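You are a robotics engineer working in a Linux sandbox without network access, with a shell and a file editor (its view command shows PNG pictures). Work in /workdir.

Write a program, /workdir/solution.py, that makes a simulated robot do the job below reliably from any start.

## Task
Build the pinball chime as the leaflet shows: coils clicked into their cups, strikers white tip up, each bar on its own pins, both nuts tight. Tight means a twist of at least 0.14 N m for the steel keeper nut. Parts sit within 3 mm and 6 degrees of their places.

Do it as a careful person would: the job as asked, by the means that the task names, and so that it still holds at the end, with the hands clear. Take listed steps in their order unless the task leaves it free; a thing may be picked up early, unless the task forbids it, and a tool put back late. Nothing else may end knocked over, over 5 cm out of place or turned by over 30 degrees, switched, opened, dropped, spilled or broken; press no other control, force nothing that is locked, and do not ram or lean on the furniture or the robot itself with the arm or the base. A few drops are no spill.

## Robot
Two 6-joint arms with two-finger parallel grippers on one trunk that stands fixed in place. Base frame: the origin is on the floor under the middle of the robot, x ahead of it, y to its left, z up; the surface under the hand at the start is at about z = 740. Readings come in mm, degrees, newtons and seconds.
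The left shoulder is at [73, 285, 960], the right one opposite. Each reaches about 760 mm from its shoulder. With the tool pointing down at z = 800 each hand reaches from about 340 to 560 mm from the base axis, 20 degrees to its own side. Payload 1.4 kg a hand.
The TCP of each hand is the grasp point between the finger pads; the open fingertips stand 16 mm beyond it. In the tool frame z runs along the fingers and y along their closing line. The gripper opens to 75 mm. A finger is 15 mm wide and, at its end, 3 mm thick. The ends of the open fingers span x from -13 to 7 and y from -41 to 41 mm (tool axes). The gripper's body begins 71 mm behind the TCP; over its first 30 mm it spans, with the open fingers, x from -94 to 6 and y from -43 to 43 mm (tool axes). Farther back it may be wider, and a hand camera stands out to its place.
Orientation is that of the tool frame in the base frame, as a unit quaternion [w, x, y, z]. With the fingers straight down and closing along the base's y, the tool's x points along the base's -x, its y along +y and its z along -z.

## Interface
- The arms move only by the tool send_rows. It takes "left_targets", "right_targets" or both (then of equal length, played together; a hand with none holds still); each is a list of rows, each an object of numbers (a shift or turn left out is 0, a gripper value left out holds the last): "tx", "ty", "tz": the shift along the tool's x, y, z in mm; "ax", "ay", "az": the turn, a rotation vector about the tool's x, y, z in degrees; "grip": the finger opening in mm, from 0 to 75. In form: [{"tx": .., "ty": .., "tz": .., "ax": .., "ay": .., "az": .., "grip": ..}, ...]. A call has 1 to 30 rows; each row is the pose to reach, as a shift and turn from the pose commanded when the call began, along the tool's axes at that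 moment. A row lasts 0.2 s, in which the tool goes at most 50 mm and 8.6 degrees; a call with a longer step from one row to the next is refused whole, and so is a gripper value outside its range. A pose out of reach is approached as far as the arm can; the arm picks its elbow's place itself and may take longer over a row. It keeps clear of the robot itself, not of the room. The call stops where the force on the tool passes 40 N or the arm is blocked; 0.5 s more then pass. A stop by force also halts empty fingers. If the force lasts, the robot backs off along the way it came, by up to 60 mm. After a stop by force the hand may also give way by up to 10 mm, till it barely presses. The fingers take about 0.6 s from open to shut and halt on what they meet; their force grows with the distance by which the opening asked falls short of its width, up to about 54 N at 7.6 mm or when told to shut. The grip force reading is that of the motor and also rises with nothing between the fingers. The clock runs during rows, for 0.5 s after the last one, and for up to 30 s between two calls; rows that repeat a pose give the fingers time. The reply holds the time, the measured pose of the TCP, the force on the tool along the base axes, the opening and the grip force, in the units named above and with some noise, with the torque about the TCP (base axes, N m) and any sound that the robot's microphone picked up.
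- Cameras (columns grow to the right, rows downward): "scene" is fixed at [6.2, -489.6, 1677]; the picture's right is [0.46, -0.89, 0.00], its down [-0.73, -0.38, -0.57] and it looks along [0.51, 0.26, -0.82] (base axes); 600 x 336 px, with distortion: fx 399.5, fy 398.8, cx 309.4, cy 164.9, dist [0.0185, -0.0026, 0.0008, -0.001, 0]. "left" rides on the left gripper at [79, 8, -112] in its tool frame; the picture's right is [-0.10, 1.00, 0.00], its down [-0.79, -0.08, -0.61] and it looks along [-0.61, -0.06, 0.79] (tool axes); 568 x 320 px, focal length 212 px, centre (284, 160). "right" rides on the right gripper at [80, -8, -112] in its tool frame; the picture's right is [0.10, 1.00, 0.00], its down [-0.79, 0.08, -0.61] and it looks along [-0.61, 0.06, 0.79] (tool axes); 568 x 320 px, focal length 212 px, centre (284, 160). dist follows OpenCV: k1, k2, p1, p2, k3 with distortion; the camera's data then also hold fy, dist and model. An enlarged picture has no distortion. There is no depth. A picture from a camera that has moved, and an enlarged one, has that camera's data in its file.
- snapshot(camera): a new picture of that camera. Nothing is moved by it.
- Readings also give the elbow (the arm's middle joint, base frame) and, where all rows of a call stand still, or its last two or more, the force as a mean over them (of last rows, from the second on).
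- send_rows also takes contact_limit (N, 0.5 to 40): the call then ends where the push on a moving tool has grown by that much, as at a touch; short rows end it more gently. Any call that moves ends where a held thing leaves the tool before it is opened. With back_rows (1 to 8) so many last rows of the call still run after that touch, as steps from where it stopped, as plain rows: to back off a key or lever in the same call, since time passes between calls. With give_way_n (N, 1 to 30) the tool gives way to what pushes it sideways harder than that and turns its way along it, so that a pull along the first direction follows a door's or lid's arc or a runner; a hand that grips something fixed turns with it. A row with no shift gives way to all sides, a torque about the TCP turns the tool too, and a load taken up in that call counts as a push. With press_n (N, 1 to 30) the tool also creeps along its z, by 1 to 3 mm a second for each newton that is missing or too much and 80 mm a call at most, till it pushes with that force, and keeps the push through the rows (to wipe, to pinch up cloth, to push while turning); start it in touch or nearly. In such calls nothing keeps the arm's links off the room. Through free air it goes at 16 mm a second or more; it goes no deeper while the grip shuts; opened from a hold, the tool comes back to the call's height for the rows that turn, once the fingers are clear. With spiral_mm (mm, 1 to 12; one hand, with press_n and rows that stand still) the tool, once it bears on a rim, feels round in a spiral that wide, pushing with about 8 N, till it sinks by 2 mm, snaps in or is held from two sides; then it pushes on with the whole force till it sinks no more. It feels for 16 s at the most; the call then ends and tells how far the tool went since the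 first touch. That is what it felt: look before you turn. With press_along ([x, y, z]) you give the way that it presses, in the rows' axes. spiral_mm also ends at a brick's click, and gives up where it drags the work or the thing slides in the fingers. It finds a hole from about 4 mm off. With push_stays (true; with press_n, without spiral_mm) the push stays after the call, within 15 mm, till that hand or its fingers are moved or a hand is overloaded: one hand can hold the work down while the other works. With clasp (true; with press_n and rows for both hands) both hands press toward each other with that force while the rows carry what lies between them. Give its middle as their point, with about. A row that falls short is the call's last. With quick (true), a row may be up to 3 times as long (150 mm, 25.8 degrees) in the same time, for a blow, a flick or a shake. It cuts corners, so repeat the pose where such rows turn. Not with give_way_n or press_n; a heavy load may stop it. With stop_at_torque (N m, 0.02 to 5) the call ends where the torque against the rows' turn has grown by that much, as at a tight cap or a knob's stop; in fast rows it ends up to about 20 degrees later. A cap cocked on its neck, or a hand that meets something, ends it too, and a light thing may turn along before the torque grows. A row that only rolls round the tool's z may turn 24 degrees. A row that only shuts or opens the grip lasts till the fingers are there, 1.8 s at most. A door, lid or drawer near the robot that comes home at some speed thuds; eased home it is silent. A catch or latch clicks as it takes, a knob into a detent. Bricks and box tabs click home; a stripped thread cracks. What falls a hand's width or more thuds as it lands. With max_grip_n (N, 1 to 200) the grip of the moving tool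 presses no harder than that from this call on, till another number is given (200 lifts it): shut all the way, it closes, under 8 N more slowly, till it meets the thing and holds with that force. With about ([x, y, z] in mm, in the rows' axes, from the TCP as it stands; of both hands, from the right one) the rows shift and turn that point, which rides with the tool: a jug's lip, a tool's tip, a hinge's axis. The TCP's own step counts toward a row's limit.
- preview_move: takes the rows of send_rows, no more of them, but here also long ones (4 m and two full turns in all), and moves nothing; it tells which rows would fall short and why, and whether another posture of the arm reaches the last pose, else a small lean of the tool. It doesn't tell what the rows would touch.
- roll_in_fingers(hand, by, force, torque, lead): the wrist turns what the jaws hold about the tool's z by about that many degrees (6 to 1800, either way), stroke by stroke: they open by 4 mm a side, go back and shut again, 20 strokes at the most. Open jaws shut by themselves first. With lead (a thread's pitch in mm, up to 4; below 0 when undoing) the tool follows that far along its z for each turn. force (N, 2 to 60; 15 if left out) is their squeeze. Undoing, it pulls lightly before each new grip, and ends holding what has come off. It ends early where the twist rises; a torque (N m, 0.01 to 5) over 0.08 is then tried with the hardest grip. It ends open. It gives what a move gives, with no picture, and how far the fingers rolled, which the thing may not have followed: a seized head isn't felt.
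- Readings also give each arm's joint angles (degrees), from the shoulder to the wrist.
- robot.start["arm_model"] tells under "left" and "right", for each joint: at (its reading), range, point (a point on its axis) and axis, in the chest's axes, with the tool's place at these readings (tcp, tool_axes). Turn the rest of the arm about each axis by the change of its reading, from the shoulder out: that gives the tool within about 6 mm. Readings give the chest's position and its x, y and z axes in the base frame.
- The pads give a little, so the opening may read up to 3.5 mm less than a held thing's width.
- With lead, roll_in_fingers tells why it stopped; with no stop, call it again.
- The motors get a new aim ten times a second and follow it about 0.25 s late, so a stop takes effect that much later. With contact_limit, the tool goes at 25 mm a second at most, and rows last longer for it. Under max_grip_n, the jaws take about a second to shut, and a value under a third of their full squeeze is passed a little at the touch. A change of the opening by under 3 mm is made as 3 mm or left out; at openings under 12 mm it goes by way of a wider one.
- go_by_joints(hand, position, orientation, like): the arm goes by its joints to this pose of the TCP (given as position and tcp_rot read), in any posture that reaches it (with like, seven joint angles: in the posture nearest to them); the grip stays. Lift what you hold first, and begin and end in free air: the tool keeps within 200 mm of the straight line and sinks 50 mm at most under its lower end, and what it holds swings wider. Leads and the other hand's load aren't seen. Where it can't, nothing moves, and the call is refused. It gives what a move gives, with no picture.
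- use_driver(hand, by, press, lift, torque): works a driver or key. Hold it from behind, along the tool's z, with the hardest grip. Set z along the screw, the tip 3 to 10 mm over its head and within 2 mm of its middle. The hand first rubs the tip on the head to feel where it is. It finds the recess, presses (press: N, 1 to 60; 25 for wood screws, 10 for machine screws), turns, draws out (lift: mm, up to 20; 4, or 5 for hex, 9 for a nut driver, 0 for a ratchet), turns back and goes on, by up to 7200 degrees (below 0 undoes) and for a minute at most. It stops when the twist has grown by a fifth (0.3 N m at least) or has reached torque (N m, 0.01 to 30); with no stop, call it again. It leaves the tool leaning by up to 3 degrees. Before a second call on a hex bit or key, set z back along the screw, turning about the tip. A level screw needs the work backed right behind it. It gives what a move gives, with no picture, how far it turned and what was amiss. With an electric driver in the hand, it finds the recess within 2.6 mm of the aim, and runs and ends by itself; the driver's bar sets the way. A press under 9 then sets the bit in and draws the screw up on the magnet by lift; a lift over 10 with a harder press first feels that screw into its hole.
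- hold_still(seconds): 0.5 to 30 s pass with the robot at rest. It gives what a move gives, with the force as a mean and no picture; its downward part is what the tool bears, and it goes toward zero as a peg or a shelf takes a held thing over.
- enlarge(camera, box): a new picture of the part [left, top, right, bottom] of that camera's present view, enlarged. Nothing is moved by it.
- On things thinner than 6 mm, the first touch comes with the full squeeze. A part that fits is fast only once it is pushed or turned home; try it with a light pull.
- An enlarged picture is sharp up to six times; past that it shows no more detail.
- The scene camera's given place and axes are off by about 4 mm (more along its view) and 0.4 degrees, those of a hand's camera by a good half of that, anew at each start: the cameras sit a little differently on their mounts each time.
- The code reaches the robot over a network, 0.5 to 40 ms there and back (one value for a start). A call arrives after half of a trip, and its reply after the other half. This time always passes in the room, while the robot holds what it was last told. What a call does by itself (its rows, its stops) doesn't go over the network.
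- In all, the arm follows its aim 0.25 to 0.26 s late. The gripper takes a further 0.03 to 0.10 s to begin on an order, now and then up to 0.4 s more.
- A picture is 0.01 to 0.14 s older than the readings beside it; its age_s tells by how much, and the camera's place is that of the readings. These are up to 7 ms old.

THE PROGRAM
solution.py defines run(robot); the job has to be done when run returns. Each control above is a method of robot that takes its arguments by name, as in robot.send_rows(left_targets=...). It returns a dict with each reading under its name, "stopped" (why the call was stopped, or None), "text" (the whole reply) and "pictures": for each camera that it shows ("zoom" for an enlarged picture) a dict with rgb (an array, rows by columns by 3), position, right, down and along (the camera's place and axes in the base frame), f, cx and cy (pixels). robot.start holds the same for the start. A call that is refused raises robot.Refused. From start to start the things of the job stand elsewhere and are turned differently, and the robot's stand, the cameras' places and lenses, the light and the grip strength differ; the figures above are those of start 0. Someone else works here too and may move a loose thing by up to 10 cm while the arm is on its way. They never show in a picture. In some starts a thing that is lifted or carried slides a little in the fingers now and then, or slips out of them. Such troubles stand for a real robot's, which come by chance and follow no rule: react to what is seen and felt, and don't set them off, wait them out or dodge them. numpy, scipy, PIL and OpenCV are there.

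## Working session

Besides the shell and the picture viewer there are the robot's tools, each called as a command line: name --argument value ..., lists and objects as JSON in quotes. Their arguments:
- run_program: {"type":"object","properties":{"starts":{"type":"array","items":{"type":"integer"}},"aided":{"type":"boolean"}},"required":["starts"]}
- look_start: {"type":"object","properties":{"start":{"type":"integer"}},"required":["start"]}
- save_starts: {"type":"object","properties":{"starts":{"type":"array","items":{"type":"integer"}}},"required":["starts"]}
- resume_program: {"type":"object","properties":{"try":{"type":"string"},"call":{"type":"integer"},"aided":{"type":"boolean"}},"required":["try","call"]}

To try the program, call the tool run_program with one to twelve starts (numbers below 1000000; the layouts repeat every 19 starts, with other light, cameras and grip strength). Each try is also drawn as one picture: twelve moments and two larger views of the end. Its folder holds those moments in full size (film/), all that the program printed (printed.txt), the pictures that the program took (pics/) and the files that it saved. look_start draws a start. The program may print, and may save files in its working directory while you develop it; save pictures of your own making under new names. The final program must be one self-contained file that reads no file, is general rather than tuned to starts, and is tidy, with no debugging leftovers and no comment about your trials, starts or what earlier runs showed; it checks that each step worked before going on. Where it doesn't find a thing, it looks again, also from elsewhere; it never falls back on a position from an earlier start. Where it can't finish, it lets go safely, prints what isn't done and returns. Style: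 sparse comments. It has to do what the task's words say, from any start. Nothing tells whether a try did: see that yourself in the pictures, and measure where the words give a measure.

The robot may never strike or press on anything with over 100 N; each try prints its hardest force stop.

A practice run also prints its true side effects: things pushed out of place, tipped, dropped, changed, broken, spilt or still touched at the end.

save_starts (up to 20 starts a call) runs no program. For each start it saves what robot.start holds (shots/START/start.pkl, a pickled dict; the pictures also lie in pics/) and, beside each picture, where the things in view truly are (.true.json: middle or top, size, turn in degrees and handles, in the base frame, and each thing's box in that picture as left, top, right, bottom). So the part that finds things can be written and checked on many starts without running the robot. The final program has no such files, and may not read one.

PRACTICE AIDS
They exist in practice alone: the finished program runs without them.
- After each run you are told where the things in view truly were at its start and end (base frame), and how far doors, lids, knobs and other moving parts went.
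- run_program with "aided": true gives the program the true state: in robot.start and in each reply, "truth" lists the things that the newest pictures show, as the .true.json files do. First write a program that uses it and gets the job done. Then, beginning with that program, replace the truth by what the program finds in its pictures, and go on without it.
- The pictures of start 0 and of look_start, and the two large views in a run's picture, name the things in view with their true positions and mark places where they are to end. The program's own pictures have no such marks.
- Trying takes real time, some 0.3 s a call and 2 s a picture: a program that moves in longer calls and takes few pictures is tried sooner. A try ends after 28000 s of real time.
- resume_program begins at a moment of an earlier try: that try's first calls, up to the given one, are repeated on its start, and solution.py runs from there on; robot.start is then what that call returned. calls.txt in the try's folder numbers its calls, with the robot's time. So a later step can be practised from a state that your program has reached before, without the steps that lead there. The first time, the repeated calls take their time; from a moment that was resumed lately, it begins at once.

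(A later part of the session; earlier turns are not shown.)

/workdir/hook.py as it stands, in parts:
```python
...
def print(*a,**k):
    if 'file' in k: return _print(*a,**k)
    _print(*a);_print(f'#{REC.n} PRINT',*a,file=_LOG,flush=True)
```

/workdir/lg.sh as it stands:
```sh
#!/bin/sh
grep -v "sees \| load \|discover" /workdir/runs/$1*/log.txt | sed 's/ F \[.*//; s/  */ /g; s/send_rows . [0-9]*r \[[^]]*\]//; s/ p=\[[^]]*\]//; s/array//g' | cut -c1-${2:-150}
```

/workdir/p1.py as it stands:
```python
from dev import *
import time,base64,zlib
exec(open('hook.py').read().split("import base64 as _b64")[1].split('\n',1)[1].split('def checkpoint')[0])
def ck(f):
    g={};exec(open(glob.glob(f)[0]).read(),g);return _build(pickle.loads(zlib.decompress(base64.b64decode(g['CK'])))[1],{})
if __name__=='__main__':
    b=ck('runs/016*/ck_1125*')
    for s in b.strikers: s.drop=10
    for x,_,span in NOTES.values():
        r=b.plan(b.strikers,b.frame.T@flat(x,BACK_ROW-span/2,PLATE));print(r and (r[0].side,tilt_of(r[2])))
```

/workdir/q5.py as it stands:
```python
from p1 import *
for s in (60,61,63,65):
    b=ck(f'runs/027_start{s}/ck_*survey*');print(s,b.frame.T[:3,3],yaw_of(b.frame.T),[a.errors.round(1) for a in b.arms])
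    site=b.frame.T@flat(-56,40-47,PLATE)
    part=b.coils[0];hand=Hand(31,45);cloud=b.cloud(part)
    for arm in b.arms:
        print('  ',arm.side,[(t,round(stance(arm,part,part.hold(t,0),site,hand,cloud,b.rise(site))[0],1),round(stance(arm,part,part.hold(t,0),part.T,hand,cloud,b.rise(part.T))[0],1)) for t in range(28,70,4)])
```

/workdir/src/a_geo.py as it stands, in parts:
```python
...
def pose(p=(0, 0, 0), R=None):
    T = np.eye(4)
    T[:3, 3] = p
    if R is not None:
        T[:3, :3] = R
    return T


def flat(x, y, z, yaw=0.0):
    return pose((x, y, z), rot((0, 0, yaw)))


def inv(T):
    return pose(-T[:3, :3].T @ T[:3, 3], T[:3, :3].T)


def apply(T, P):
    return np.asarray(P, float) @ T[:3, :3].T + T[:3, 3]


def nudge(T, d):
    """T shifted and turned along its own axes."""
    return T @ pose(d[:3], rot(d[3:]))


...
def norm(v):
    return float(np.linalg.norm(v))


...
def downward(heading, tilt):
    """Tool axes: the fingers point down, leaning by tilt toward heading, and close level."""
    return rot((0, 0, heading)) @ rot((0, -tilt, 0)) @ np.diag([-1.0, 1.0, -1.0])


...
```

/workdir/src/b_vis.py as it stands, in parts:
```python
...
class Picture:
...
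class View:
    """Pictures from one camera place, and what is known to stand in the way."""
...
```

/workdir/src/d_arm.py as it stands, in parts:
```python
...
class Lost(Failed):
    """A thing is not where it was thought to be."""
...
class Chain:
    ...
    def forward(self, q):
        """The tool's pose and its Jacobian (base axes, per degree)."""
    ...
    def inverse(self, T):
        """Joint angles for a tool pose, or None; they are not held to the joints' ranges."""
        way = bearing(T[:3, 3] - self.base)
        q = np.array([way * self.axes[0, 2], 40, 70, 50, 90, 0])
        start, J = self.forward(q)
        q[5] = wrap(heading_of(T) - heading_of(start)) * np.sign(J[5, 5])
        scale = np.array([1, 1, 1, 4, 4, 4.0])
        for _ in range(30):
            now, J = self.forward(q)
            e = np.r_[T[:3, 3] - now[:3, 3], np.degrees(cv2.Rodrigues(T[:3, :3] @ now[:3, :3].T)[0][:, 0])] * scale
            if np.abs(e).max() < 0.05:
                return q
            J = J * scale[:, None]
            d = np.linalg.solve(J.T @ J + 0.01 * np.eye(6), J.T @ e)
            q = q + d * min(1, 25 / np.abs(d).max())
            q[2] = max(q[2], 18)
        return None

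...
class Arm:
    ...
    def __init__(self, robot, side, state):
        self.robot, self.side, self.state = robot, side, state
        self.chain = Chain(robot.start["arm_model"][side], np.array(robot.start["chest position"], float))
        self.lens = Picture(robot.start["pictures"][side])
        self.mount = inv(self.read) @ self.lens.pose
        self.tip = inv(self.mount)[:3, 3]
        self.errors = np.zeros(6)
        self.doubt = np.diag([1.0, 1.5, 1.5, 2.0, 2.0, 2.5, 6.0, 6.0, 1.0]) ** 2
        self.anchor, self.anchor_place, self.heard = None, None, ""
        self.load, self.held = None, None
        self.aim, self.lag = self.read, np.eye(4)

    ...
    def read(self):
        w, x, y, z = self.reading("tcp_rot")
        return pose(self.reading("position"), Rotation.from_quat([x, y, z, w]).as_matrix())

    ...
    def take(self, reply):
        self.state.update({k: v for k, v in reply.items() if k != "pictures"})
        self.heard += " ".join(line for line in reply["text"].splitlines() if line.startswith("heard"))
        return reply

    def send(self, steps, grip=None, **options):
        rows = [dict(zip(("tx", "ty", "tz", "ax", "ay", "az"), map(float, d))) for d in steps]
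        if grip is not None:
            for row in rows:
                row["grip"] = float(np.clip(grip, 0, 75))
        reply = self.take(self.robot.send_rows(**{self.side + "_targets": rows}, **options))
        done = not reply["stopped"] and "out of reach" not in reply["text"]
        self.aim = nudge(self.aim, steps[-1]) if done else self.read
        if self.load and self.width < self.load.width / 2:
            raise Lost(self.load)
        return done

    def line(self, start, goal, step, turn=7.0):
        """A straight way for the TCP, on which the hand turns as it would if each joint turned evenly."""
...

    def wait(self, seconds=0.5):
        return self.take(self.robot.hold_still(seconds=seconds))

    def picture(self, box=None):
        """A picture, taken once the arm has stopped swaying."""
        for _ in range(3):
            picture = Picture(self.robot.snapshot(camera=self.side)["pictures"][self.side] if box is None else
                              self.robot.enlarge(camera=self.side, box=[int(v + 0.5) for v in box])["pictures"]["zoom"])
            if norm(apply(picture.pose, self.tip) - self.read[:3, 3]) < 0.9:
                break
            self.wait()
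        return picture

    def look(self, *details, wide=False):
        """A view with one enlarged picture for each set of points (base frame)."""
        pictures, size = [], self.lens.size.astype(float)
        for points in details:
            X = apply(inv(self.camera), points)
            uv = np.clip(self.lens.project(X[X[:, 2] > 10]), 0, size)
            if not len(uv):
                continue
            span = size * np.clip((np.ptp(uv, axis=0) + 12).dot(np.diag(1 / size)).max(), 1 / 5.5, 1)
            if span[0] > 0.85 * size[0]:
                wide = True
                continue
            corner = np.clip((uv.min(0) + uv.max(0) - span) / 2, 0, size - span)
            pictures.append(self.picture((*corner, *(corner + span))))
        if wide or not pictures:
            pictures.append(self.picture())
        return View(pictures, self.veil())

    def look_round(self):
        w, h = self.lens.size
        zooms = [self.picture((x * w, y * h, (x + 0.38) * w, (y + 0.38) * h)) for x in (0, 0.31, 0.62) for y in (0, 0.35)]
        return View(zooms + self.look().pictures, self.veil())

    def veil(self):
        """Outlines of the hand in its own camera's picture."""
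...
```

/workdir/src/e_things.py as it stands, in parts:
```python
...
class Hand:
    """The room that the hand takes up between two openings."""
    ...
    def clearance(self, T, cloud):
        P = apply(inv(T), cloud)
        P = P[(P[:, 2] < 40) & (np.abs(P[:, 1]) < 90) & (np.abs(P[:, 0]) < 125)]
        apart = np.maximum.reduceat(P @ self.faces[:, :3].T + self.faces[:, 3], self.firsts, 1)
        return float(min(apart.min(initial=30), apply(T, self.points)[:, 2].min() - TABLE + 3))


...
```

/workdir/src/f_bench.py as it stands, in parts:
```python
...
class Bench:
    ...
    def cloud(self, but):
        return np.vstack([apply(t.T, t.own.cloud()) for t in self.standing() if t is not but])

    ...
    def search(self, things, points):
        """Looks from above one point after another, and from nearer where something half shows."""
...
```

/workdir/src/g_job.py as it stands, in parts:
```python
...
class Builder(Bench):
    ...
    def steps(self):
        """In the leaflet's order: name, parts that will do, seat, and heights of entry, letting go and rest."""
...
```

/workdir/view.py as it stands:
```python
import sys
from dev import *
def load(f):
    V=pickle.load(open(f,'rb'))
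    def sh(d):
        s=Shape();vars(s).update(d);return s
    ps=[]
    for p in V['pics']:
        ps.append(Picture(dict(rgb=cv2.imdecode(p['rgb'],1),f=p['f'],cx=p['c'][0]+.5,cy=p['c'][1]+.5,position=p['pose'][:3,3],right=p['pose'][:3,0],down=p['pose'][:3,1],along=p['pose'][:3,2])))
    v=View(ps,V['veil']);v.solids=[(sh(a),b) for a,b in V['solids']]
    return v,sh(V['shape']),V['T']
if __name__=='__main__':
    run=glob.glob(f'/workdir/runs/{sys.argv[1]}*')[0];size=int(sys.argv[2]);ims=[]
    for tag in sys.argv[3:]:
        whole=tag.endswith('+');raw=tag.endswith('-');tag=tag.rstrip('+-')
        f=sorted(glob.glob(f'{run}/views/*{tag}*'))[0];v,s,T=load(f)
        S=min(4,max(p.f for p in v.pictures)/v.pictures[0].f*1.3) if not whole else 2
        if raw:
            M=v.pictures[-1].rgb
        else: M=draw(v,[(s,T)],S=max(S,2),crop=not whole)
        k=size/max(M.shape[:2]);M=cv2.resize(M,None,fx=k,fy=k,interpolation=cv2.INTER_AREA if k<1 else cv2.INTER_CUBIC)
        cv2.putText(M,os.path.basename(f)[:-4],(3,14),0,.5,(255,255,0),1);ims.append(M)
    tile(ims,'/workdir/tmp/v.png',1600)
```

```bash
cd /workdir && cat > q7.py <<'EOF'
from p1 import *
for i in (0,5):
    s=pickle.load(open(f'shots/{i}/start.pkl','rb'))
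    for side in ('left','right'):
        m=s['arm_model'][side]
        print(side,s['chest position'])
        for k in range(7): print('  ',m['at'][k],m['range'][k],m['point'][k],m['axis'][k])
        print('  ',m['tcp'],m['tool_axes'])
b=ck('runs/027_start58/ck_0073*');c=b.arms[0].chain
q=np.array([0,30,70,50,90,0.]);T,J=c.forward(q);print(T,J)
t=time.time()
for _ in range(100): c.inverse(flat(480,100,800)@pose(R=downward(-10,20)))
print((time.time()-t)*10,'ms')
h=Hand(31,45);cl=b.cloud(None);print(cl.shape)
t=time.time()
for _ in range(100): h.clearance(flat(480,100,800)@pose(R=downward(-10,20)),cl)
print((time.time()-t)*10,'ms',h.faces.shape)
EOF
python3 q7.py; ./lg.sh 027_start73 260 | tail -22; ./lg.sh 027_start60 200 | sed -n '/CHECKPOINT 1/,$p' | head -40
```

```text
left [0.1, -0.2, 959.9]
   49.53 [-148.0, 173.0] [60.0, 300.0, -40.9] [0.0, 0.0, -1.0]
   27.85 [-88.0, 118.0] [73.0, 284.8, 0.0] [0.7608, 0.649, 0.0]
   0.0 [0.0, 0.0] [73.0, 284.8, 0.0] [0.0, 0.0, 0.0]
   73.56 [2.0, 175.0] [153.0, 190.9, 233.4] [0.7608, 0.649, 0.0]
   78.37 [-88.0, 88.0] [316.6, -0.8, 243.8] [0.7608, 0.649, 0.0]
   90.15 [2.0, 178.0] [342.4, -31.0, 169.9] [0.649, -0.7608, 0.0038]
   49.41 [-118.0, 118.0] [316.9, -1.0, 134.5] [-0.0045, 0.0012, 1.0]
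   [273.5, -1.1, 3.3] [[-1.0, 0.0021, -0.0045], [0.0021, 1.0, -0.0011], [0.0045, -0.0012, -1.0]]
right [0.1, -0.2, 959.9]
   0.86 [-148.0, 173.0] [60.0, -300.0, -40.9] [0.0, 0.0, 1.0]
   -5.63 [-88.0, 118.0] [80.0, -299.7, 0.0] [-0.0151, 0.9999, 0.0]
   0.0 [0.0, 0.0] [80.0, -299.7, 0.0] [0.0, 0.0, 0.0]
   113.98 [2.0, 175.0] [54.1, -300.1, 262.7] [-0.0151, 0.9999, 0.0]
   71.81 [-88.0, 88.0] [305.5, -296.3, 242.6] [-0.0151, 0.9999, 0.0]
   89.78 [2.0, 178.0] [344.8, -295.7, 168.5] [-0.9999, -0.0151, 0.0026]
   0.96 [-118.0, 118.0] [305.2, -296.2, 133.3] [-0.0027, 0.0038, -1.0]
   [260.8, -295.6, 2.4] [[-1.0, 0.0017, 0.0027], [0.0017, 1.0, 0.0038], [-0.0027, 0.0038, -1.0]]
left [-0.1, 0.1, 959.9]
   20.16 [-148.0, 173.0] [60.0, 300.0, -40.9] [0.0, 0.0, -1.0]
   19.42 [-88.0, 118.0] [78.8, 293.1, 0.0] [0.3447, 0.9387, 0.0]
   0.0 [0.0, 0.0] [78.8, 293.1, 0.0] [0.0, 0.0, 0.0]
   85.79 [2.0, 175.0] [161.1, 262.8, 249.0] [0.3447, 0.9387, 0.0]
   74.8 [-88.0, 88.0] [397.8, 175.9, 242.6] [0.3447, 0.9387, 0.0]
   90.2 [2.0, 178.0] [434.9, 162.3, 168.6] [0.9387, -0.3447, -0.0001]
   20.25 [-118.0, 118.0] [397.9, 176.0, 133.3] [-0.0011, -0.0033, 1.0]
   [354.0, 176.4, 2.3] [[-1.0, -0.0014, -0.0011], [-0.0014, 1.0, 0.0033], [0.0011, 0.0033, -1.0]]
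right [-0.1, 0.1, 959.9]
   -32.26 [-148.0, 173.0] [60.0, -300.0, -40.9] [0.0, 0.0, 1.0]
   5.02 [-88.0, 118.0] [76.9, -310.7, 0.0] [0.5338, 0.8456, 0.0]
   0.0 [0.0, 0.0] [76.9, -310.7, 0.0] [0.0, 0.0, 0.0]
   103.7 [2.0, 175.0] [96.5, -323.0, 263.0] [0.5338, 0.8456, 0.0]
   70.8 [-88.0, 88.0] [309.0, -457.1, 241.2] [0.5338, 0.8456, 0.0]
   90.67 [2.0, 178.0] [342.9, -478.6, 167.5] [-0.8456, 0.5338, -0.0083]
   -32.16 [-118.0, 118.0] [309.5, -458.0, 131.9] [0.0008, -0.0142, -0.9999]
   [265.6, -459.8, 0.8] [[-1.0, 0.0018, -0.0008], [0.0018, 0.9999, -0.0142], [0.0008, -0.0142, -0.9999]]
[[ -0.87   0.     0.5  545.84]
 [  0.     1.     0.   300.01]
 [ -0.5    0.    -0.87 974.97]
 [  0.     0.     0.     1.  ]] [[ 0.    0.26 -3.73 -4.02  0.    0.  ]
 [-8.48  0.   -0.   -0.    2.9  -0.77]
 [ 0.   -8.13 -5.83 -1.43 -0.    0.  ]
 [ 0.   -0.   -0.   -0.    0.87 -0.5 ]
 [ 0.    1.    1.    1.   -0.   -0.  ]
 [-1.    0.    0.    0.    0.5   0.87]]
0.8916902542114258 ms
(3904, 3)
0.44748783111572266 ms (66, 4)
 File "solution.py", line 1137, in search
 ~~~~~~~~~~~~~^^^^^^^^^^^^^^^^^^^^^^^^^^^^^^^^
 File "solution.py", line 1608, in <lambda>
 setattr(cls,name,lambda *a,**k:f(old,*a,**k))
 ~^^^^^^^^^^^^
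 File "solution.py", line 1631, in _
 ~~~^^^^^^^^^^^^^^^^^
 self.note(arm, thing, fit)
 ~~~~~~~~~^^^^^^^^^^^^^^^^^
 File "solution.py", line 1608, in <lambda>
 setattr(cls,name,lambda *a,**k:f(old,*a,**k))
 ~^^^^^^^^^^^^
 File "solution.py", line 1620, in _
 pre=gap(thing.T,arm.camera@fit.T) if (thing.bed or thing).place is not None else None
 ^^^^^^^
 File "solution.py", line 867, in T
 return self.place if self.bed is None else self.bed.T @ self.place
 ~~~~~~~~~~~^~~~~~~~~~~~
ValueError: matmul: Input operand 1 does not have enough dimensions (has 0, gufunc core with signature (n?,k),(k,m?)->(n?,m?) requires 1)

#86 PRINT : Input operand 1 does not have enough dimensions (has 0, gufunc core with signature (n?,k),(k,m?)->(n?,m?) requires 1)

CHECKPOINT 118 coil t 128.6 real 147 {'send_rows': 39, 'enlarge': 19, 'snapshot': 7, 'hold_still': 4}
#118 PLAN coil ('right', ([ 609.19, -134.97, 761.18]), 'tilt', 36, ([-1.18, 0. , 28.62])) 4.0 s
 #134 TRUTH chime coil [488. 99. 845.] -89.0 1
 #136 OFFSET [-14.43 -7.99 79.17 -1. 1.59 -0.78]
 #139 OFFSET [-0.95 1.65 22.12 0.06 -0.19 0.6 ]
 #142 OFFSET [ 0.55 1.11 9.77 0.18 -0.18 -0.27]
 #145 OFFSET [ 0.5 -0.2 8.31 -0.1 0.03 -0.43]
 #148 OFFSET [ 0.07 -0.56 5.76 -0.13 -0.03 -0.42]
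 #152 wait
 #153 OFFSET [ 0.45 0.18 1.77 0.2 -0.57 -0.42]
 #156 t=179.6  F=[-7.2, -5.3, 19.6] M=[-0.14, 0.14, -0.03] w=31.0 gf=53.2 ['heard: snap']
 #158 TRUTH chime coil [500. 109. 766.] -89.0 0
 #161 MISSED frame [(0.55, 796), (0.5, 766), (0.5, 766), (0.36, 734), (0.45, 767), (0.46, 776), (0.48, 790), (0.33, 756)]
 #161 RESULT coil [-2.9 -2.31 -4.75 -0.17 0.15 0. ]
#161 PRINT Trying again: the coil does not sit in its place.
#161 PLAN coil ('left', ([502.56, 122.54, 741.34]), 'tilt', 20, ([-0.68, 0. , 28.88])) 2.8 s
 #175 TRUTH chime frame [496. 110. 784.] -78.0 0
 #176 TRUTH chime frame [479. 115. 848.] -77.0 6
 #177 TRUTH chime frame [480. 113. 832.] -53.0 4
 #179 MISSED frame [(0.1, 826), (0.12, 827), (0.15, 705), (0.14, 791), (0.13, 797), (0.13, 683), (0.13, 786), (0.14, 758)]
#179 PRINT Trying again: the frame was lost from sight.
 #180 TRUTH chime frame [484. 111. 869.] -53.0 5
 #181 TRUTH chime frame [444. 115. 994.] -98.0 9
 #181 TRUTH chime coil [442. 171. 978.] -125.0 9
 #181 TRUTH chime coil [440. 115. 977.] -108.0 9
 #184 wait
 #191 TRUTH chime frame [462. 134. 990.] -95.0 3
 #199 TRUTH chime frame [ 387. 106. 1002.] -103.0 15
 #207 TRUTH chime frame [ 444. 195. 1003.] -87.0 9
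 #207 TRUTH chime coil [432. 250. 987.] -115.0 9
 #207 TRUTH chime coil [440. 194. 986.] -98.0 9
 #215 TRUTH chime frame [451. 39. 991.] -105.0 6
 #215 TRUTH chime coil [448. 40. 974.] -116.0 6
 #215 t=241.8  F=[-5.4, 3.7, -15.4] M=[-0.24, -0.33, -0.03] w=31.0 gf=53.2 ['left hand out of reach, approached as far as the arm can: row 8 (row 8: joint 4 at its end (1 is at the shoulder); short by
 #220 wait
 #225 TRUTH chime frame [ 520. 102. 1007.] -96.0 5
 #225 TRUTH chime coil [520. 157. 986.] -124.0 5
 #225 t=247.2  F=[-0.2, -0.1, -16.2] M=[-0.3, -0.7, 0.01] w=31.0 gf=52.8 ['left hand out of reach, approached as far as the arm can: row 5 (row 5: joint 4 at its end (1 is at the shoulder); short by 1
 #226 TRUTH chime frame [ 522. 100. 1013.] -97.0 6
 #226 t=248.1  F=[4.3, -2.3, -14.8] M=[-0.36, -0.7, 0.03] w=31.0 gf=52.8 ['left hand out of reach, approached as far as the arm can: row 2 (row 2: joint 4 at its end (1 is at the shoulder); short by 5
```

```bash
cd /workdir && grep -n "" runs/027_start73/log.txt | sed -n '/PLAN/,+14p' | cut -c1-420; sed -n '74,90p' runs/027_start73/calls.txt | cut -c1-200; grep -c wait runs/027_start*/log.txt; grep -n "wait" runs/027_start58/log.txt | sed -n '14,30p' | tr '\n' ' '; sed -n '596,640p' runs/027_start58/calls.txt | cut -c1-120
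```

```text
24:#57 PLAN coil ('right', array([ 637.1 , -207.87,  760.83]), 'tilt', 28, array([-0.94,  0.  , 28.77])) 17.6 s
25:  #61 r sees parts block 0.81 n=475 d=[-2.29  0.29 -0.95  0.22  0.03  0.3 ] at [ 570.1  -200.33  739.23    0.08   -0.14  -94.84]
26:  #61 r sees coil 0.86 n=123 d=[ 0.08  0.05 -0.12 -0.02 -0.03 -0.  ] at [ 637.85 -206.13  760.28    0.04   -0.15  -94.84]
27:  #64 r sees parts block 0.83 n=531 d=[ 0.26 -0.16 -0.05 -0.   -0.15 -0.05] at [ 569.82 -200.62  739.45   -0.02   -0.21  -94.93]
28:  #64 r sees coil 0.85 n=123 d=[ 0.08 -0.09 -0.12 -0.07 -0.04 -0.  ] at [ 637.48 -206.56  760.49   -0.11   -0.18  -94.93]
29:  #67 r sees parts block 0.79 n=555 d=[-0.34  0.01  0.03  0.06  0.14 -0.14] at [ 569.66 -200.39  739.59    0.12   -0.12  -95.07]
30:  #67 r sees coil 0.76 n=123 d=[-0.17  0.08 -0.2  -0.14 -0.01  0.  ] at [ 637.38 -206.39  760.57    0.02   -0.01  -95.07]
31:  #70 r sees parts block 0.80 n=566 d=[ 0.6   0.15 -0.25 -0.07 -0.05  0.02] at [ 569.67 -200.87  739.54    0.04   -0.08  -95.05]
32:  #70 r sees coil 0.81 n=123 d=[ 0.04 -0.09 -0.16 -0.15 -0.04 -0.  ] at [ 637.33 -206.86  760.47   -0.11    0.01  -95.05]
33:  #73 r sees parts block 0.79 n=563 d=[-0.85 -0.17  0.21 -0.03 -0.05  0.12] at [ 569.57 -200.22  739.81   -0.03   -0.08  -94.97]
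34:  #73 r sees coil 0.79 n=123 d=[-0.03  0.06 -0.19 -0.16 -0.03 -0.  ] at [ 637.31 -206.06  760.66   -0.18    0.02  -94.97]
35:  #76 r sees parts block 0.79 n=549 d=[ 0.2   0.18 -0.02  0.01  0.04 -0.05] at [ 569.66 -200.48  739.83    0.01   -0.05  -95.03]
36:  #76 r sees coil 0.83 n=81 d=[ 0.64 -0.09  0.02 -0.11  0.01  0.  ] at [ 637.25 -207.04  760.89   -0.06    0.06  -95.03]
37:   #78 t=86.6 send_rows r 9r [-30.4  -0.1 -61.3  -0.    0.    0. ]  p=[626.8, -204.3, 876.5] F=[0.1, 0.2, 0.5] M=[0.0, 0.02, -0.02] w=0.0 gf=31.0 stopped in row 9 (right hand): the held thing left the tool; the commanded pose is now the measured one 
38:#78 PRINT Trying again: the coil was lost from sight.
74 82.1 s send_rows
75 82.1 s enlarge
76 82.2 s enlarge
77 84.0 s send_rows
78 86.6 s send_rows
79 88.4 s send_rows
80 88.4 s enlarge
81 88.5 s enlarge
82 88.5 s enlarge
83 88.5 s enlarge
84 88.6 s enlarge
85 88.6 s enlarge
86 88.7 s snapshot
runs/027_start58/log.txt:146
runs/027_start59/log.txt:10
runs/027_start60/log.txt:17
runs/027_start61/log.txt:0
runs/027_start63/log.txt:1
runs/027_start65/log.txt:1
runs/027_start67/log.txt:204
runs/027_start73/log.txt:0
573:   #752 wait 574:   #754 wait 575:   #756 wait 576:   #758 wait 577:   #760 wait 580:   #763 wait 581:   #765 wait 582:   #767 wait 583:   #769 wait 584:   #771 wait 585:   #773 wait 588:   #776 wait 589:   #778 wait 590:   #780 wait 591:   #782 wait 592:   #784 wait 593:   #786 wait 596 622.4 s send_rows
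597 623.5 s send_rows
598 623.6 s enlarge
599 623.6 s enlarge
600 631.2 s send_rows
601 631.3 s enlarge
602 631.3 s enlarge
603 632.3 s send_rows
604 638.8 s send_rows
605 640.0 s send_rows
606 640.0 s enlarge
607 640.0 s enlarge
608 647.6 s send_rows
609 647.6 s enlarge
610 647.7 s enlarge
611 648.7 s send_rows
612 655.2 s send_rows
613 656.3 s send_rows
614 656.3 s enlarge
615 656.3 s enlarge
616 664.0 s send_rows
617 664.0 s enlarge
618 664.0 s enlarge
619 665.3 s send_rows
620 673.4 s send_rows
621 674.6 s send_rows
622 674.6 s enlarge
623 674.6 s enlarge
624 682.2 s send_rows
625 682.2 s enlarge
626 682.2 s enlarge
627 683.4 s send_rows
628 690.9 s send_rows
629 692.0 s send_rows
630 692.0 s enlarge
631 692.0 s enlarge
632 699.7 s send_rows
633 699.7 s enlarge
634 699.8 s enlarge
635 701.0 s send_rows
636 707.1 s send_rows
637 708.2 s send_rows
638 708.2 s enlarge
639 708.2 s enlarge
640 716.0 s send_rows
```

```bash
cd /workdir && ls runs/027_start58/pics | grep -c png; ls runs/027_start58/pics | grep "^7[56]" | head -30; for f in $(ls runs/027_start58/pics/7[56]*.json | head -10); do python3 -c "
import json,sys
d=json.load(open('$f'));d=d.get('camera',d) if isinstance(d.get('camera'),dict) else d
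print('$f'[-14:],d.get('position'),d.get('along'),d.get('age_s'))"; done; ./lg.sh 027_start58 | sed -n '/#747/,$p' | grep -v wait | head -50; grep -n "wait" runs/027_start67/log.txt | awk '{print $2}' | tr '\n' ' ' | cut -c1-600
```

```text
616
755_zoom.json
755_zoom.png
756_zoom.json
756_zoom.png
760_zoom.json
760_zoom.png
761_zoom.json
761_zoom.png
763_zoom.json
763_zoom.png
764_zoom.json
764_zoom.png
766_zoom.json
766_zoom.png
767_zoom.json
767_zoom.png
769_zoom.json
769_zoom.png
/755_zoom.json [400.0, 180.2, 963.0] [0.6504, -0.0087, -0.7596] 0.1
/756_zoom.json [400.0, 180.2, 963.0] [0.6504, -0.0087, -0.7596] 0.107
/760_zoom.json [406.2, -253.9, 938.4] [0.8312, 0.1987, -0.5193] 0.109
/761_zoom.json [406.2, -253.9, 938.4] [0.8312, 0.1987, -0.5193] 0.096
/763_zoom.json [393.8, -249.1, 878.7] [0.8339, 0.1996, -0.5146] 0.11
/764_zoom.json [393.8, -249.1, 878.7] [0.8339, 0.1996, -0.5146] 0.107
/766_zoom.json [392.8, -248.8, 859.2] [0.8341, 0.2008, -0.5139] 0.122
/767_zoom.json [392.8, -248.8, 859.2] [0.834, 0.2008, -0.5139] 0.118
/769_zoom.json [392.6, -248.4, 858.5] [0.8342, 0.1975, -0.5149] 0.091
 #747 RESULT nut [-0.52 0.06 0.51 0. 0.05 -0. ]
CHECKPOINT 747 nut t 902.4 real 810 {'send_rows': 492, 'enlarge': 122, 'snapshot': 24, 'hold_still': 4}
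#747 STROKES right 42 140.0
 #801 TWIST 0.072 [-3.9 -3.7 0.6] 18.6 51.4 [-177.0]
 #804 STRAY [-0.27 -0.32 -4. ] z 4.47
 #816 STRAY [ 1.32 -2.21 -2.15] z 4.45
 #818 TWIST 0.028 [-0.6 -0.8 -0.2] 18.3 50.8 [40.0]
 #821 STRAY [-0.99 2.24 2.17] z 4.56
 #834 STRAY [ 0.23 -0.86 -1.8 ] z 4.53
 #836 TWIST 0.068 [-2.2 -3.1 -0.2] 18.8 51.5 [-102.0]
 #839 STRAY [-1.16 0.93 1.34] z 4.7
 #852 STRAY [ 0.5 -1.07 -0.1 ] z 3.36
 #854 TWIST 0.063 [-3.1 -3.9 -1.1] 18.8 50.7 [119.0]
 #857 STRAY [-0.41 0.45 -0.09] z 3.52
 #870 STRAY [-0.2 -0.99 -2.09] z 3.57
 #872 TWIST 0.079 [-4.9 -6.2 -0.2] 18.3 50.9 [-22.0]
 #875 STRAY [-0.66 0.23 -1.88] z 3.87
 #888 STRAY [ 0.26 0.28 -1.01] z 2.78
 #890 TWIST 0.148 [-3.4 -4.3 0.5] 18.8 50.5 [-162.0]
 #893 STRAY [ 0.4 -0.55 -0.37] z 3.04
 #906 STRAY [-0.05 0.2 -1.12] z 3.06
 #908 TWIST 0.099 [-4.8 -4.9 -0.3] 18.8 51.0 [59.0]
 #911 STRAY [ 0.21 -0.4 -0.35] z 3.27
 #924 STRAY [-0.82 0.11 -0.57] z 2.16
 #926 TWIST 0.095 [-3.9 -4.9 0.5] 18.3 51.0 [-82.0]
 #931 STRAY [ 0.98 -0.22 0.5 ] z 2.35
 #944 STRAY [0.87 0.32 1.48] z 2.4
 #945 TRUTH steel keeper nut [485. 179. 824.] -34.0 0
 #946 TWIST 0.091 [-3.5 -3.6 -1.3] 18.8 50.8 [137.0]
 #949 STRAY [-0.1 -0.65 0.59] z 2.7
 #962 STRAY [-1.29 -0. -1.3 ] z 1.53
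 #964 TWIST 0.122 [-4.7 -6.2 -0.6] 18.6 50.9 [-1.0]
 #967 STRAY [ 0.35 -0.53 -0.77] z 1.71
 #980 STRAY [ 0.28 -0.5 -1.7 ] z 1.8
 #982 TWIST 0.106 [-2.1 -1.1 0.5] 18.3 50.6 [-142.0]
 #985 STRAY [-0.76 -0.16 0.07] z 2.07
 #998 STRAY [0.89 0.46 1.47] z 0.93
 #1000 TWIST 0.071 [-4.1 -2.7 0. ] 18.6 51.1 [78.0]
 #1003 STRAY [ 0.38 -1.03 0.79] z 0.91
 #1016 STRAY [ 0.25 -0.19 0.39] z 0.72
 #1018 TWIST 0.001 [-2.2 -3.5 -0.6] 18.6 50.8 [-60.0]
 #1021 STRAY [-0.26 -0.18 0.77] z 0.67
 #1034 STRAY [-0.57 -0.31 -1.08] z 0.5
 #1036 TWIST 0.115 [-6.3 -7.9 -1.7] 18.3 51.1 [158.0]
 #1039 STRAY [ 0.11 -0.17 0.75] z 0.48
 #1052 STRAY [-0.08 0.56 -0.12] z 0.29
 #1054 TWIST 0.051 [-1.6 -2.5 -1.2] 18.6 50.9 [18.0]
 #1057 STRAY [0.86 0.28 0.68] z 0.32
 #1070 STRAY [0.79 0.39 2.17] z 0.13
 #1072 TRUTH steel keeper nut [525. -17. 824.] -52.0 0
#37 #39 #41 #43 #45 #47 #117 #119 #121 #123 #125 #127 #130 #132 #134 #136 #138 #140 #146 #148 #230 #264 #747 #749 #751 #753 #755 #757 #774 #793 #795 #797 #799 #801 #803 #806 #808 #810 #812 #814 #816 #819 #821 #823 #825 #827 #829 #832 #834 #836 #838 #840 #842 #845 #847 #849 #851 #853 #855 #858 #860 #862 #864 #866 #868 #873 #875 #877 #879 #881 #883 #886 #888 #890 #892 #894 #896 #901 #903 #905 #907 #909 #911 #914 #916 #918 #920 #922 #924 #929 #931 #933 #935 #937 #939 #942 #944 #946 #948 #950 #952 #957 #959 #961 #963 #967 #969 #971 #973 #975 #977 #982 #984 #986 #988 #990 #992 #995 #997 #999 #1001 
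```

```bash
cd /workdir && python3 - <<'EOF'
import cv2,numpy as np
ims=[cv2.imread(f'shots/{i}/pics/000_scene.png') for i in (0,4,10,16)]
M=np.vstack([np.hstack(ims[:2]),np.hstack(ims[2:])]);cv2.imwrite('tmp/v.png',M)
EOF
python3 view.py 027_start58 420 0079_coil- 0076_coil- 0203 0206 2>&1 | tail -1; ls runs/027_start58/views | sed -n '1,40p' | tr '\n' ' '
```

```text
IndexError: list index out of range
0077_coil.pkl 0077_parts_block.pkl 0080_coil.pkl 0080_parts_block.pkl 0083_coil.pkl 0083_parts_block.pkl 0086_coil.pkl 0086_parts_block.pkl 0091_frame.pkl 0091_load.pkl 0094_frame.pkl 0094_load.pkl 0097_frame.pkl 0097_load.pkl 0100_frame.pkl 0100_load.pkl 0103_frame.pkl 0103_load.pkl 0106_frame.pkl 0106_load.pkl 0109_frame.pkl 0109_load.pkl 0116_coil.pkl 0116_frame.pkl 0120_coil.pkl 0120_parts_block.pkl 0123_coil.pkl 0123_parts_block.pkl 0126_coil.pkl 0126_parts_block.pkl 0129_coil.pkl 0129_parts_block.pkl 0132_coil.pkl 0132_parts_block.pkl 0135_coil.pkl 0135_parts_block.pkl 0140_frame.pkl 0140_load.pkl 0143_frame.pkl 0143_load.pkl 
```

View /workdir/tmp/v.png

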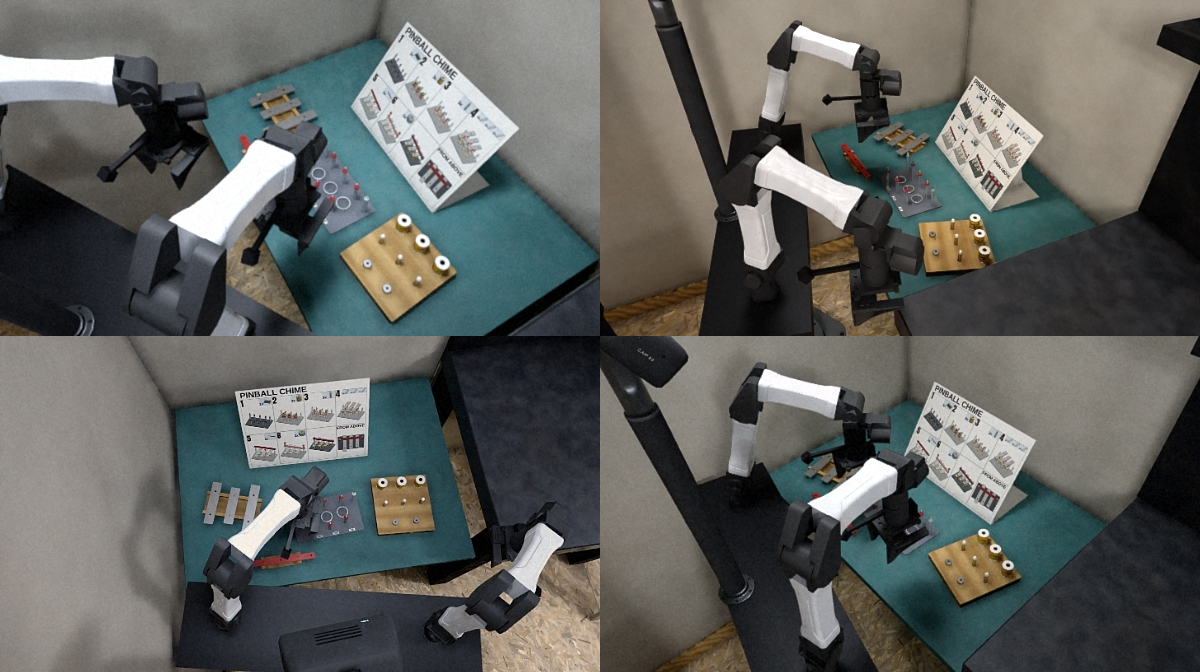

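```bash
cd /workdir && grep -h MISSED runs/027_start{58,59,67}/log.txt | cut -c1-150 | head; for s in 58 59 67; do python3 - $s <<'EOF'
import re,sys,numpy as np,collections
d=collections.defaultdict(list)
for l in open(f'/workdir/runs/027_start{sys.argv[1]}/log.txt'):
    m=re.search(r'sees (.*?) (\d\.\d\d) n=(\d+)',l)
    if m: d[m[1].split()[-1]].append((float(m[2]),int(m[3])))
    m=re.search(r'load (.*?) (True|False) (\d\.\d\d) n=(\d+)',l)
    if m: d['L'+m[1].split()[-1]].append((float(m[3]),int(m[4])))
print(sys.argv[1],' | '.join(f'{k} {np.min(v,0)[0]:.2f}/{np.median(v,0)[0]:.2f} n{int(np.min(v,0)[1])}' for k,v in d.items()))
EOF
done; python3 view.py 027_start58 500 0080_coil- 0100_load- 0206_striker- 0534_nut- 2>&1 | tail -1; ls runs/027_start58/views | grep "02[01]._str\|05[34]._nut" | tr '\n' ' '
```

```text
58 frame 0.60/0.72 n256 | block 0.76/0.88 n174 | strip 0.74/0.75 n67 | bar 0.75/0.84 n80 | coil 0.75/0.86 n71 | Lcoil 0.81/0.84 n19 | striker 0.66/0.78 n35 | Lstriker 0.66/0.79 n38 | Lbar 0.79/0.89 n60 | Lstrip 0.72/0.74 n102 | nut 0.77/0.86 n54 | Lnut 0.83/0.89 n63
59 frame 0.60/0.73 n256 | block 0.70/0.88 n176 | strip 0.79/0.80 n83 | bar 0.74/0.87 n77 | coil 0.74/0.84 n71 | Lcoil 0.67/0.81 n29 | striker 0.75/0.81 n34 | Lstriker 0.81/0.86 n33 | Lbar 0.82/0.90 n53 | Lstrip 0.77/0.83 n95 | nut 0.79/0.87 n52 | Lnut 0.85/0.88 n65
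67 frame 0.65/0.79 n204 | block 0.77/0.89 n187 | strip 0.74/0.77 n58 | bar 0.81/0.90 n84 | coil 0.79/0.85 n77 | Lcoil 0.74/0.83 n40 | striker 0.66/0.81 n29 | Lstriker 0.69/0.83 n33 | Lbar 0.85/0.90 n67 | Lstrip 0.77/0.79 n98 | nut 0.77/0.86 n52 | Lnut 0.89/0.90 n60
IndexError: list index out of range
0200_striker.pkl 0203_striker.pkl 0206_striker.pkl 0209_striker.pkl 0212_striker.pkl 0530_nut.pkl 0533_nut.pkl 0536_nut.pkl 0539_nut.pkl 0542_nut.pkl 0545_nut.pkl 0548_nut.pkl 
```

```bash
cd /workdir && cp -r src src_027 && python3 - <<'EOF'
import re
def sub(f,a,b,n=1):
    s=open(f).read();assert a in s,(f,a);open(f,'w').write(s.replace(a,b,n))
d='src/d_arm.py'
sub(d,'''        self.tip = inv(self.mount)[:3, 3]
''','')
sub(d,'''    def wait(self, seconds=0.5):
        return self.take(self.robot.hold_still(seconds=seconds))

    def picture(self, box=None):
        """A picture, taken once the arm has stopped swaying."""
        for _ in range(3):
            picture = Picture(self.robot.snapshot(camera=self.side)["pictures"][self.side] if box is None else
                              self.robot.enlarge(camera=self.side, box=[int(v + 0.5) for v in box])["pictures"]["zoom"])
            if norm(apply(picture.pose, self.tip) - self.read[:3, 3]) < 0.9:
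                break
            self.wait()
        return picture
''','''    def settle(self):
        """Waits till the arm has stopped swaying."""
        for _ in range(4):
            before = self.read[:3, 3]
            self.take(self.robot.hold_still(seconds=0.5))
            if norm(self.read[:3, 3] - before) < 0.5:
                break

    def picture(self, box=None):
        if box is None:
            return Picture(self.robot.snapshot(camera=self.side)["pictures"][self.side])
        return Picture(self.robot.enlarge(camera=self.side, box=[int(v + 0.5) for v in box])["pictures"]["zoom"])
''')
sub(d,'''        pictures, size = [], self.lens.size.astype(float)
''','''        self.settle()
        pictures, size = [], self.lens.size.astype(float)
''')
sub(d,'''        w, h = self.lens.size
        zooms = [self.picture((x * w, y * h, (x + 0.38) * w, (y + 0.38) * h)) for x in (0, 0.31, 0.62) for y in (0, 0.35)]
        return View(zooms + self.look().pictures, self.veil())
''','''        wide, (w, h) = self.look().pictures, self.lens.size
        zooms = [self.picture((x * w, y * h, (x + 0.38) * w, (y + 0.38) * h)) for x in (0, 0.31, 0.62) for y in (0, 0.35)]
        return View(wide + zooms, self.veil())
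''')
sub(d,'''        self.heard += " ".join(line for line in reply["text"].splitlines() if line.startswith("heard"))
        return reply
''','''        self.heard += " ".join(line for line in reply["text"].splitlines() if line.startswith("heard"))
        if reply["stopped"] or "out of reach" in reply["text"]:
            self.aim = self.read
        if self.load and self.width < self.load.width / 2:
            raise Lost(self.load)
        return not reply["stopped"] and "out of reach" not in reply["text"]
''')
sub(d,'''        reply = self.take(self.robot.send_rows(**{self.side + "_targets": rows}, **options))
        done = not reply["stopped"] and "out of reach" not in reply["text"]
        self.aim = nudge(self.aim, steps[-1]) if done else self.read
        if self.load and self.width < self.load.width / 2:
            raise Lost(self.load)
        return done
''','''        reply = self.robot.send_rows(**{self.side + "_targets": rows}, **options)
        self.aim = nudge(self.aim, steps[-1])
        return self.take(reply)
''')
sub(d,'''        for _ in range(30):
            now, J = self.forward(q)''','''        stretched = 0
        for _ in range(30):
            now, J = self.forward(q)''')
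sub(d,'''            q[2] = max(q[2], 18)
        return None''','''            q[2], stretched = max(q[2], 18), stretched + (q[2] < 18)
            if stretched > 3:
                break
        return None''')
EOF
python3 q5.py | head -4; grep -n "\.wait()" src/*.py hook.py
```

```text
60 [506.43 125.78 740.08] -75.7738604530297 [array([-1.3,  0.2,  0.8,  2.5, -1.7,  2.9]), array([ 1.3,  1.2, -1.7, -2.2, -0.5,  0.5])]
   left [(28, 0.7, -9.0), (32, 0.7, -9.0), (36, 0.2, -9.0), (40, -0.1, -9.0), (44, -0.0, -0.2), (48, 0.1, 1.0), (52, 0.1, 1.0), (56, 0.2, 1.0), (60, -0.4, 0.8), (64, -2.0, 0.3), (68, -3.5, -1.1)]
   right [(28, -9.0, -9.0), (32, -9.0, 1.0), (36, -9.0, 1.0), (40, -1.3, 1.0), (44, -0.7, 1.0), (48, -0.7, 1.0), (52, -0.6, 0.9), (56, -0.5, 0.9), (60, -0.4, 0.3), (64, -2.0, -0.6), (68, -3.5, -1.4)]
61 [490.35 125.87 739.79] -76.24136758160151 [array([-0.1,  0.1, -0.2, -0.3,  1.2, -0.5]), array([ 1.8,  1. , -1.2,  0.4,  1. ,  2.8])]
hook.py:123:        a.wait();a.tip=apply(inv(Picture(REC.snapshot(camera=a.side)['pictures'][a.side]).pose),a.read[:3,3])
```

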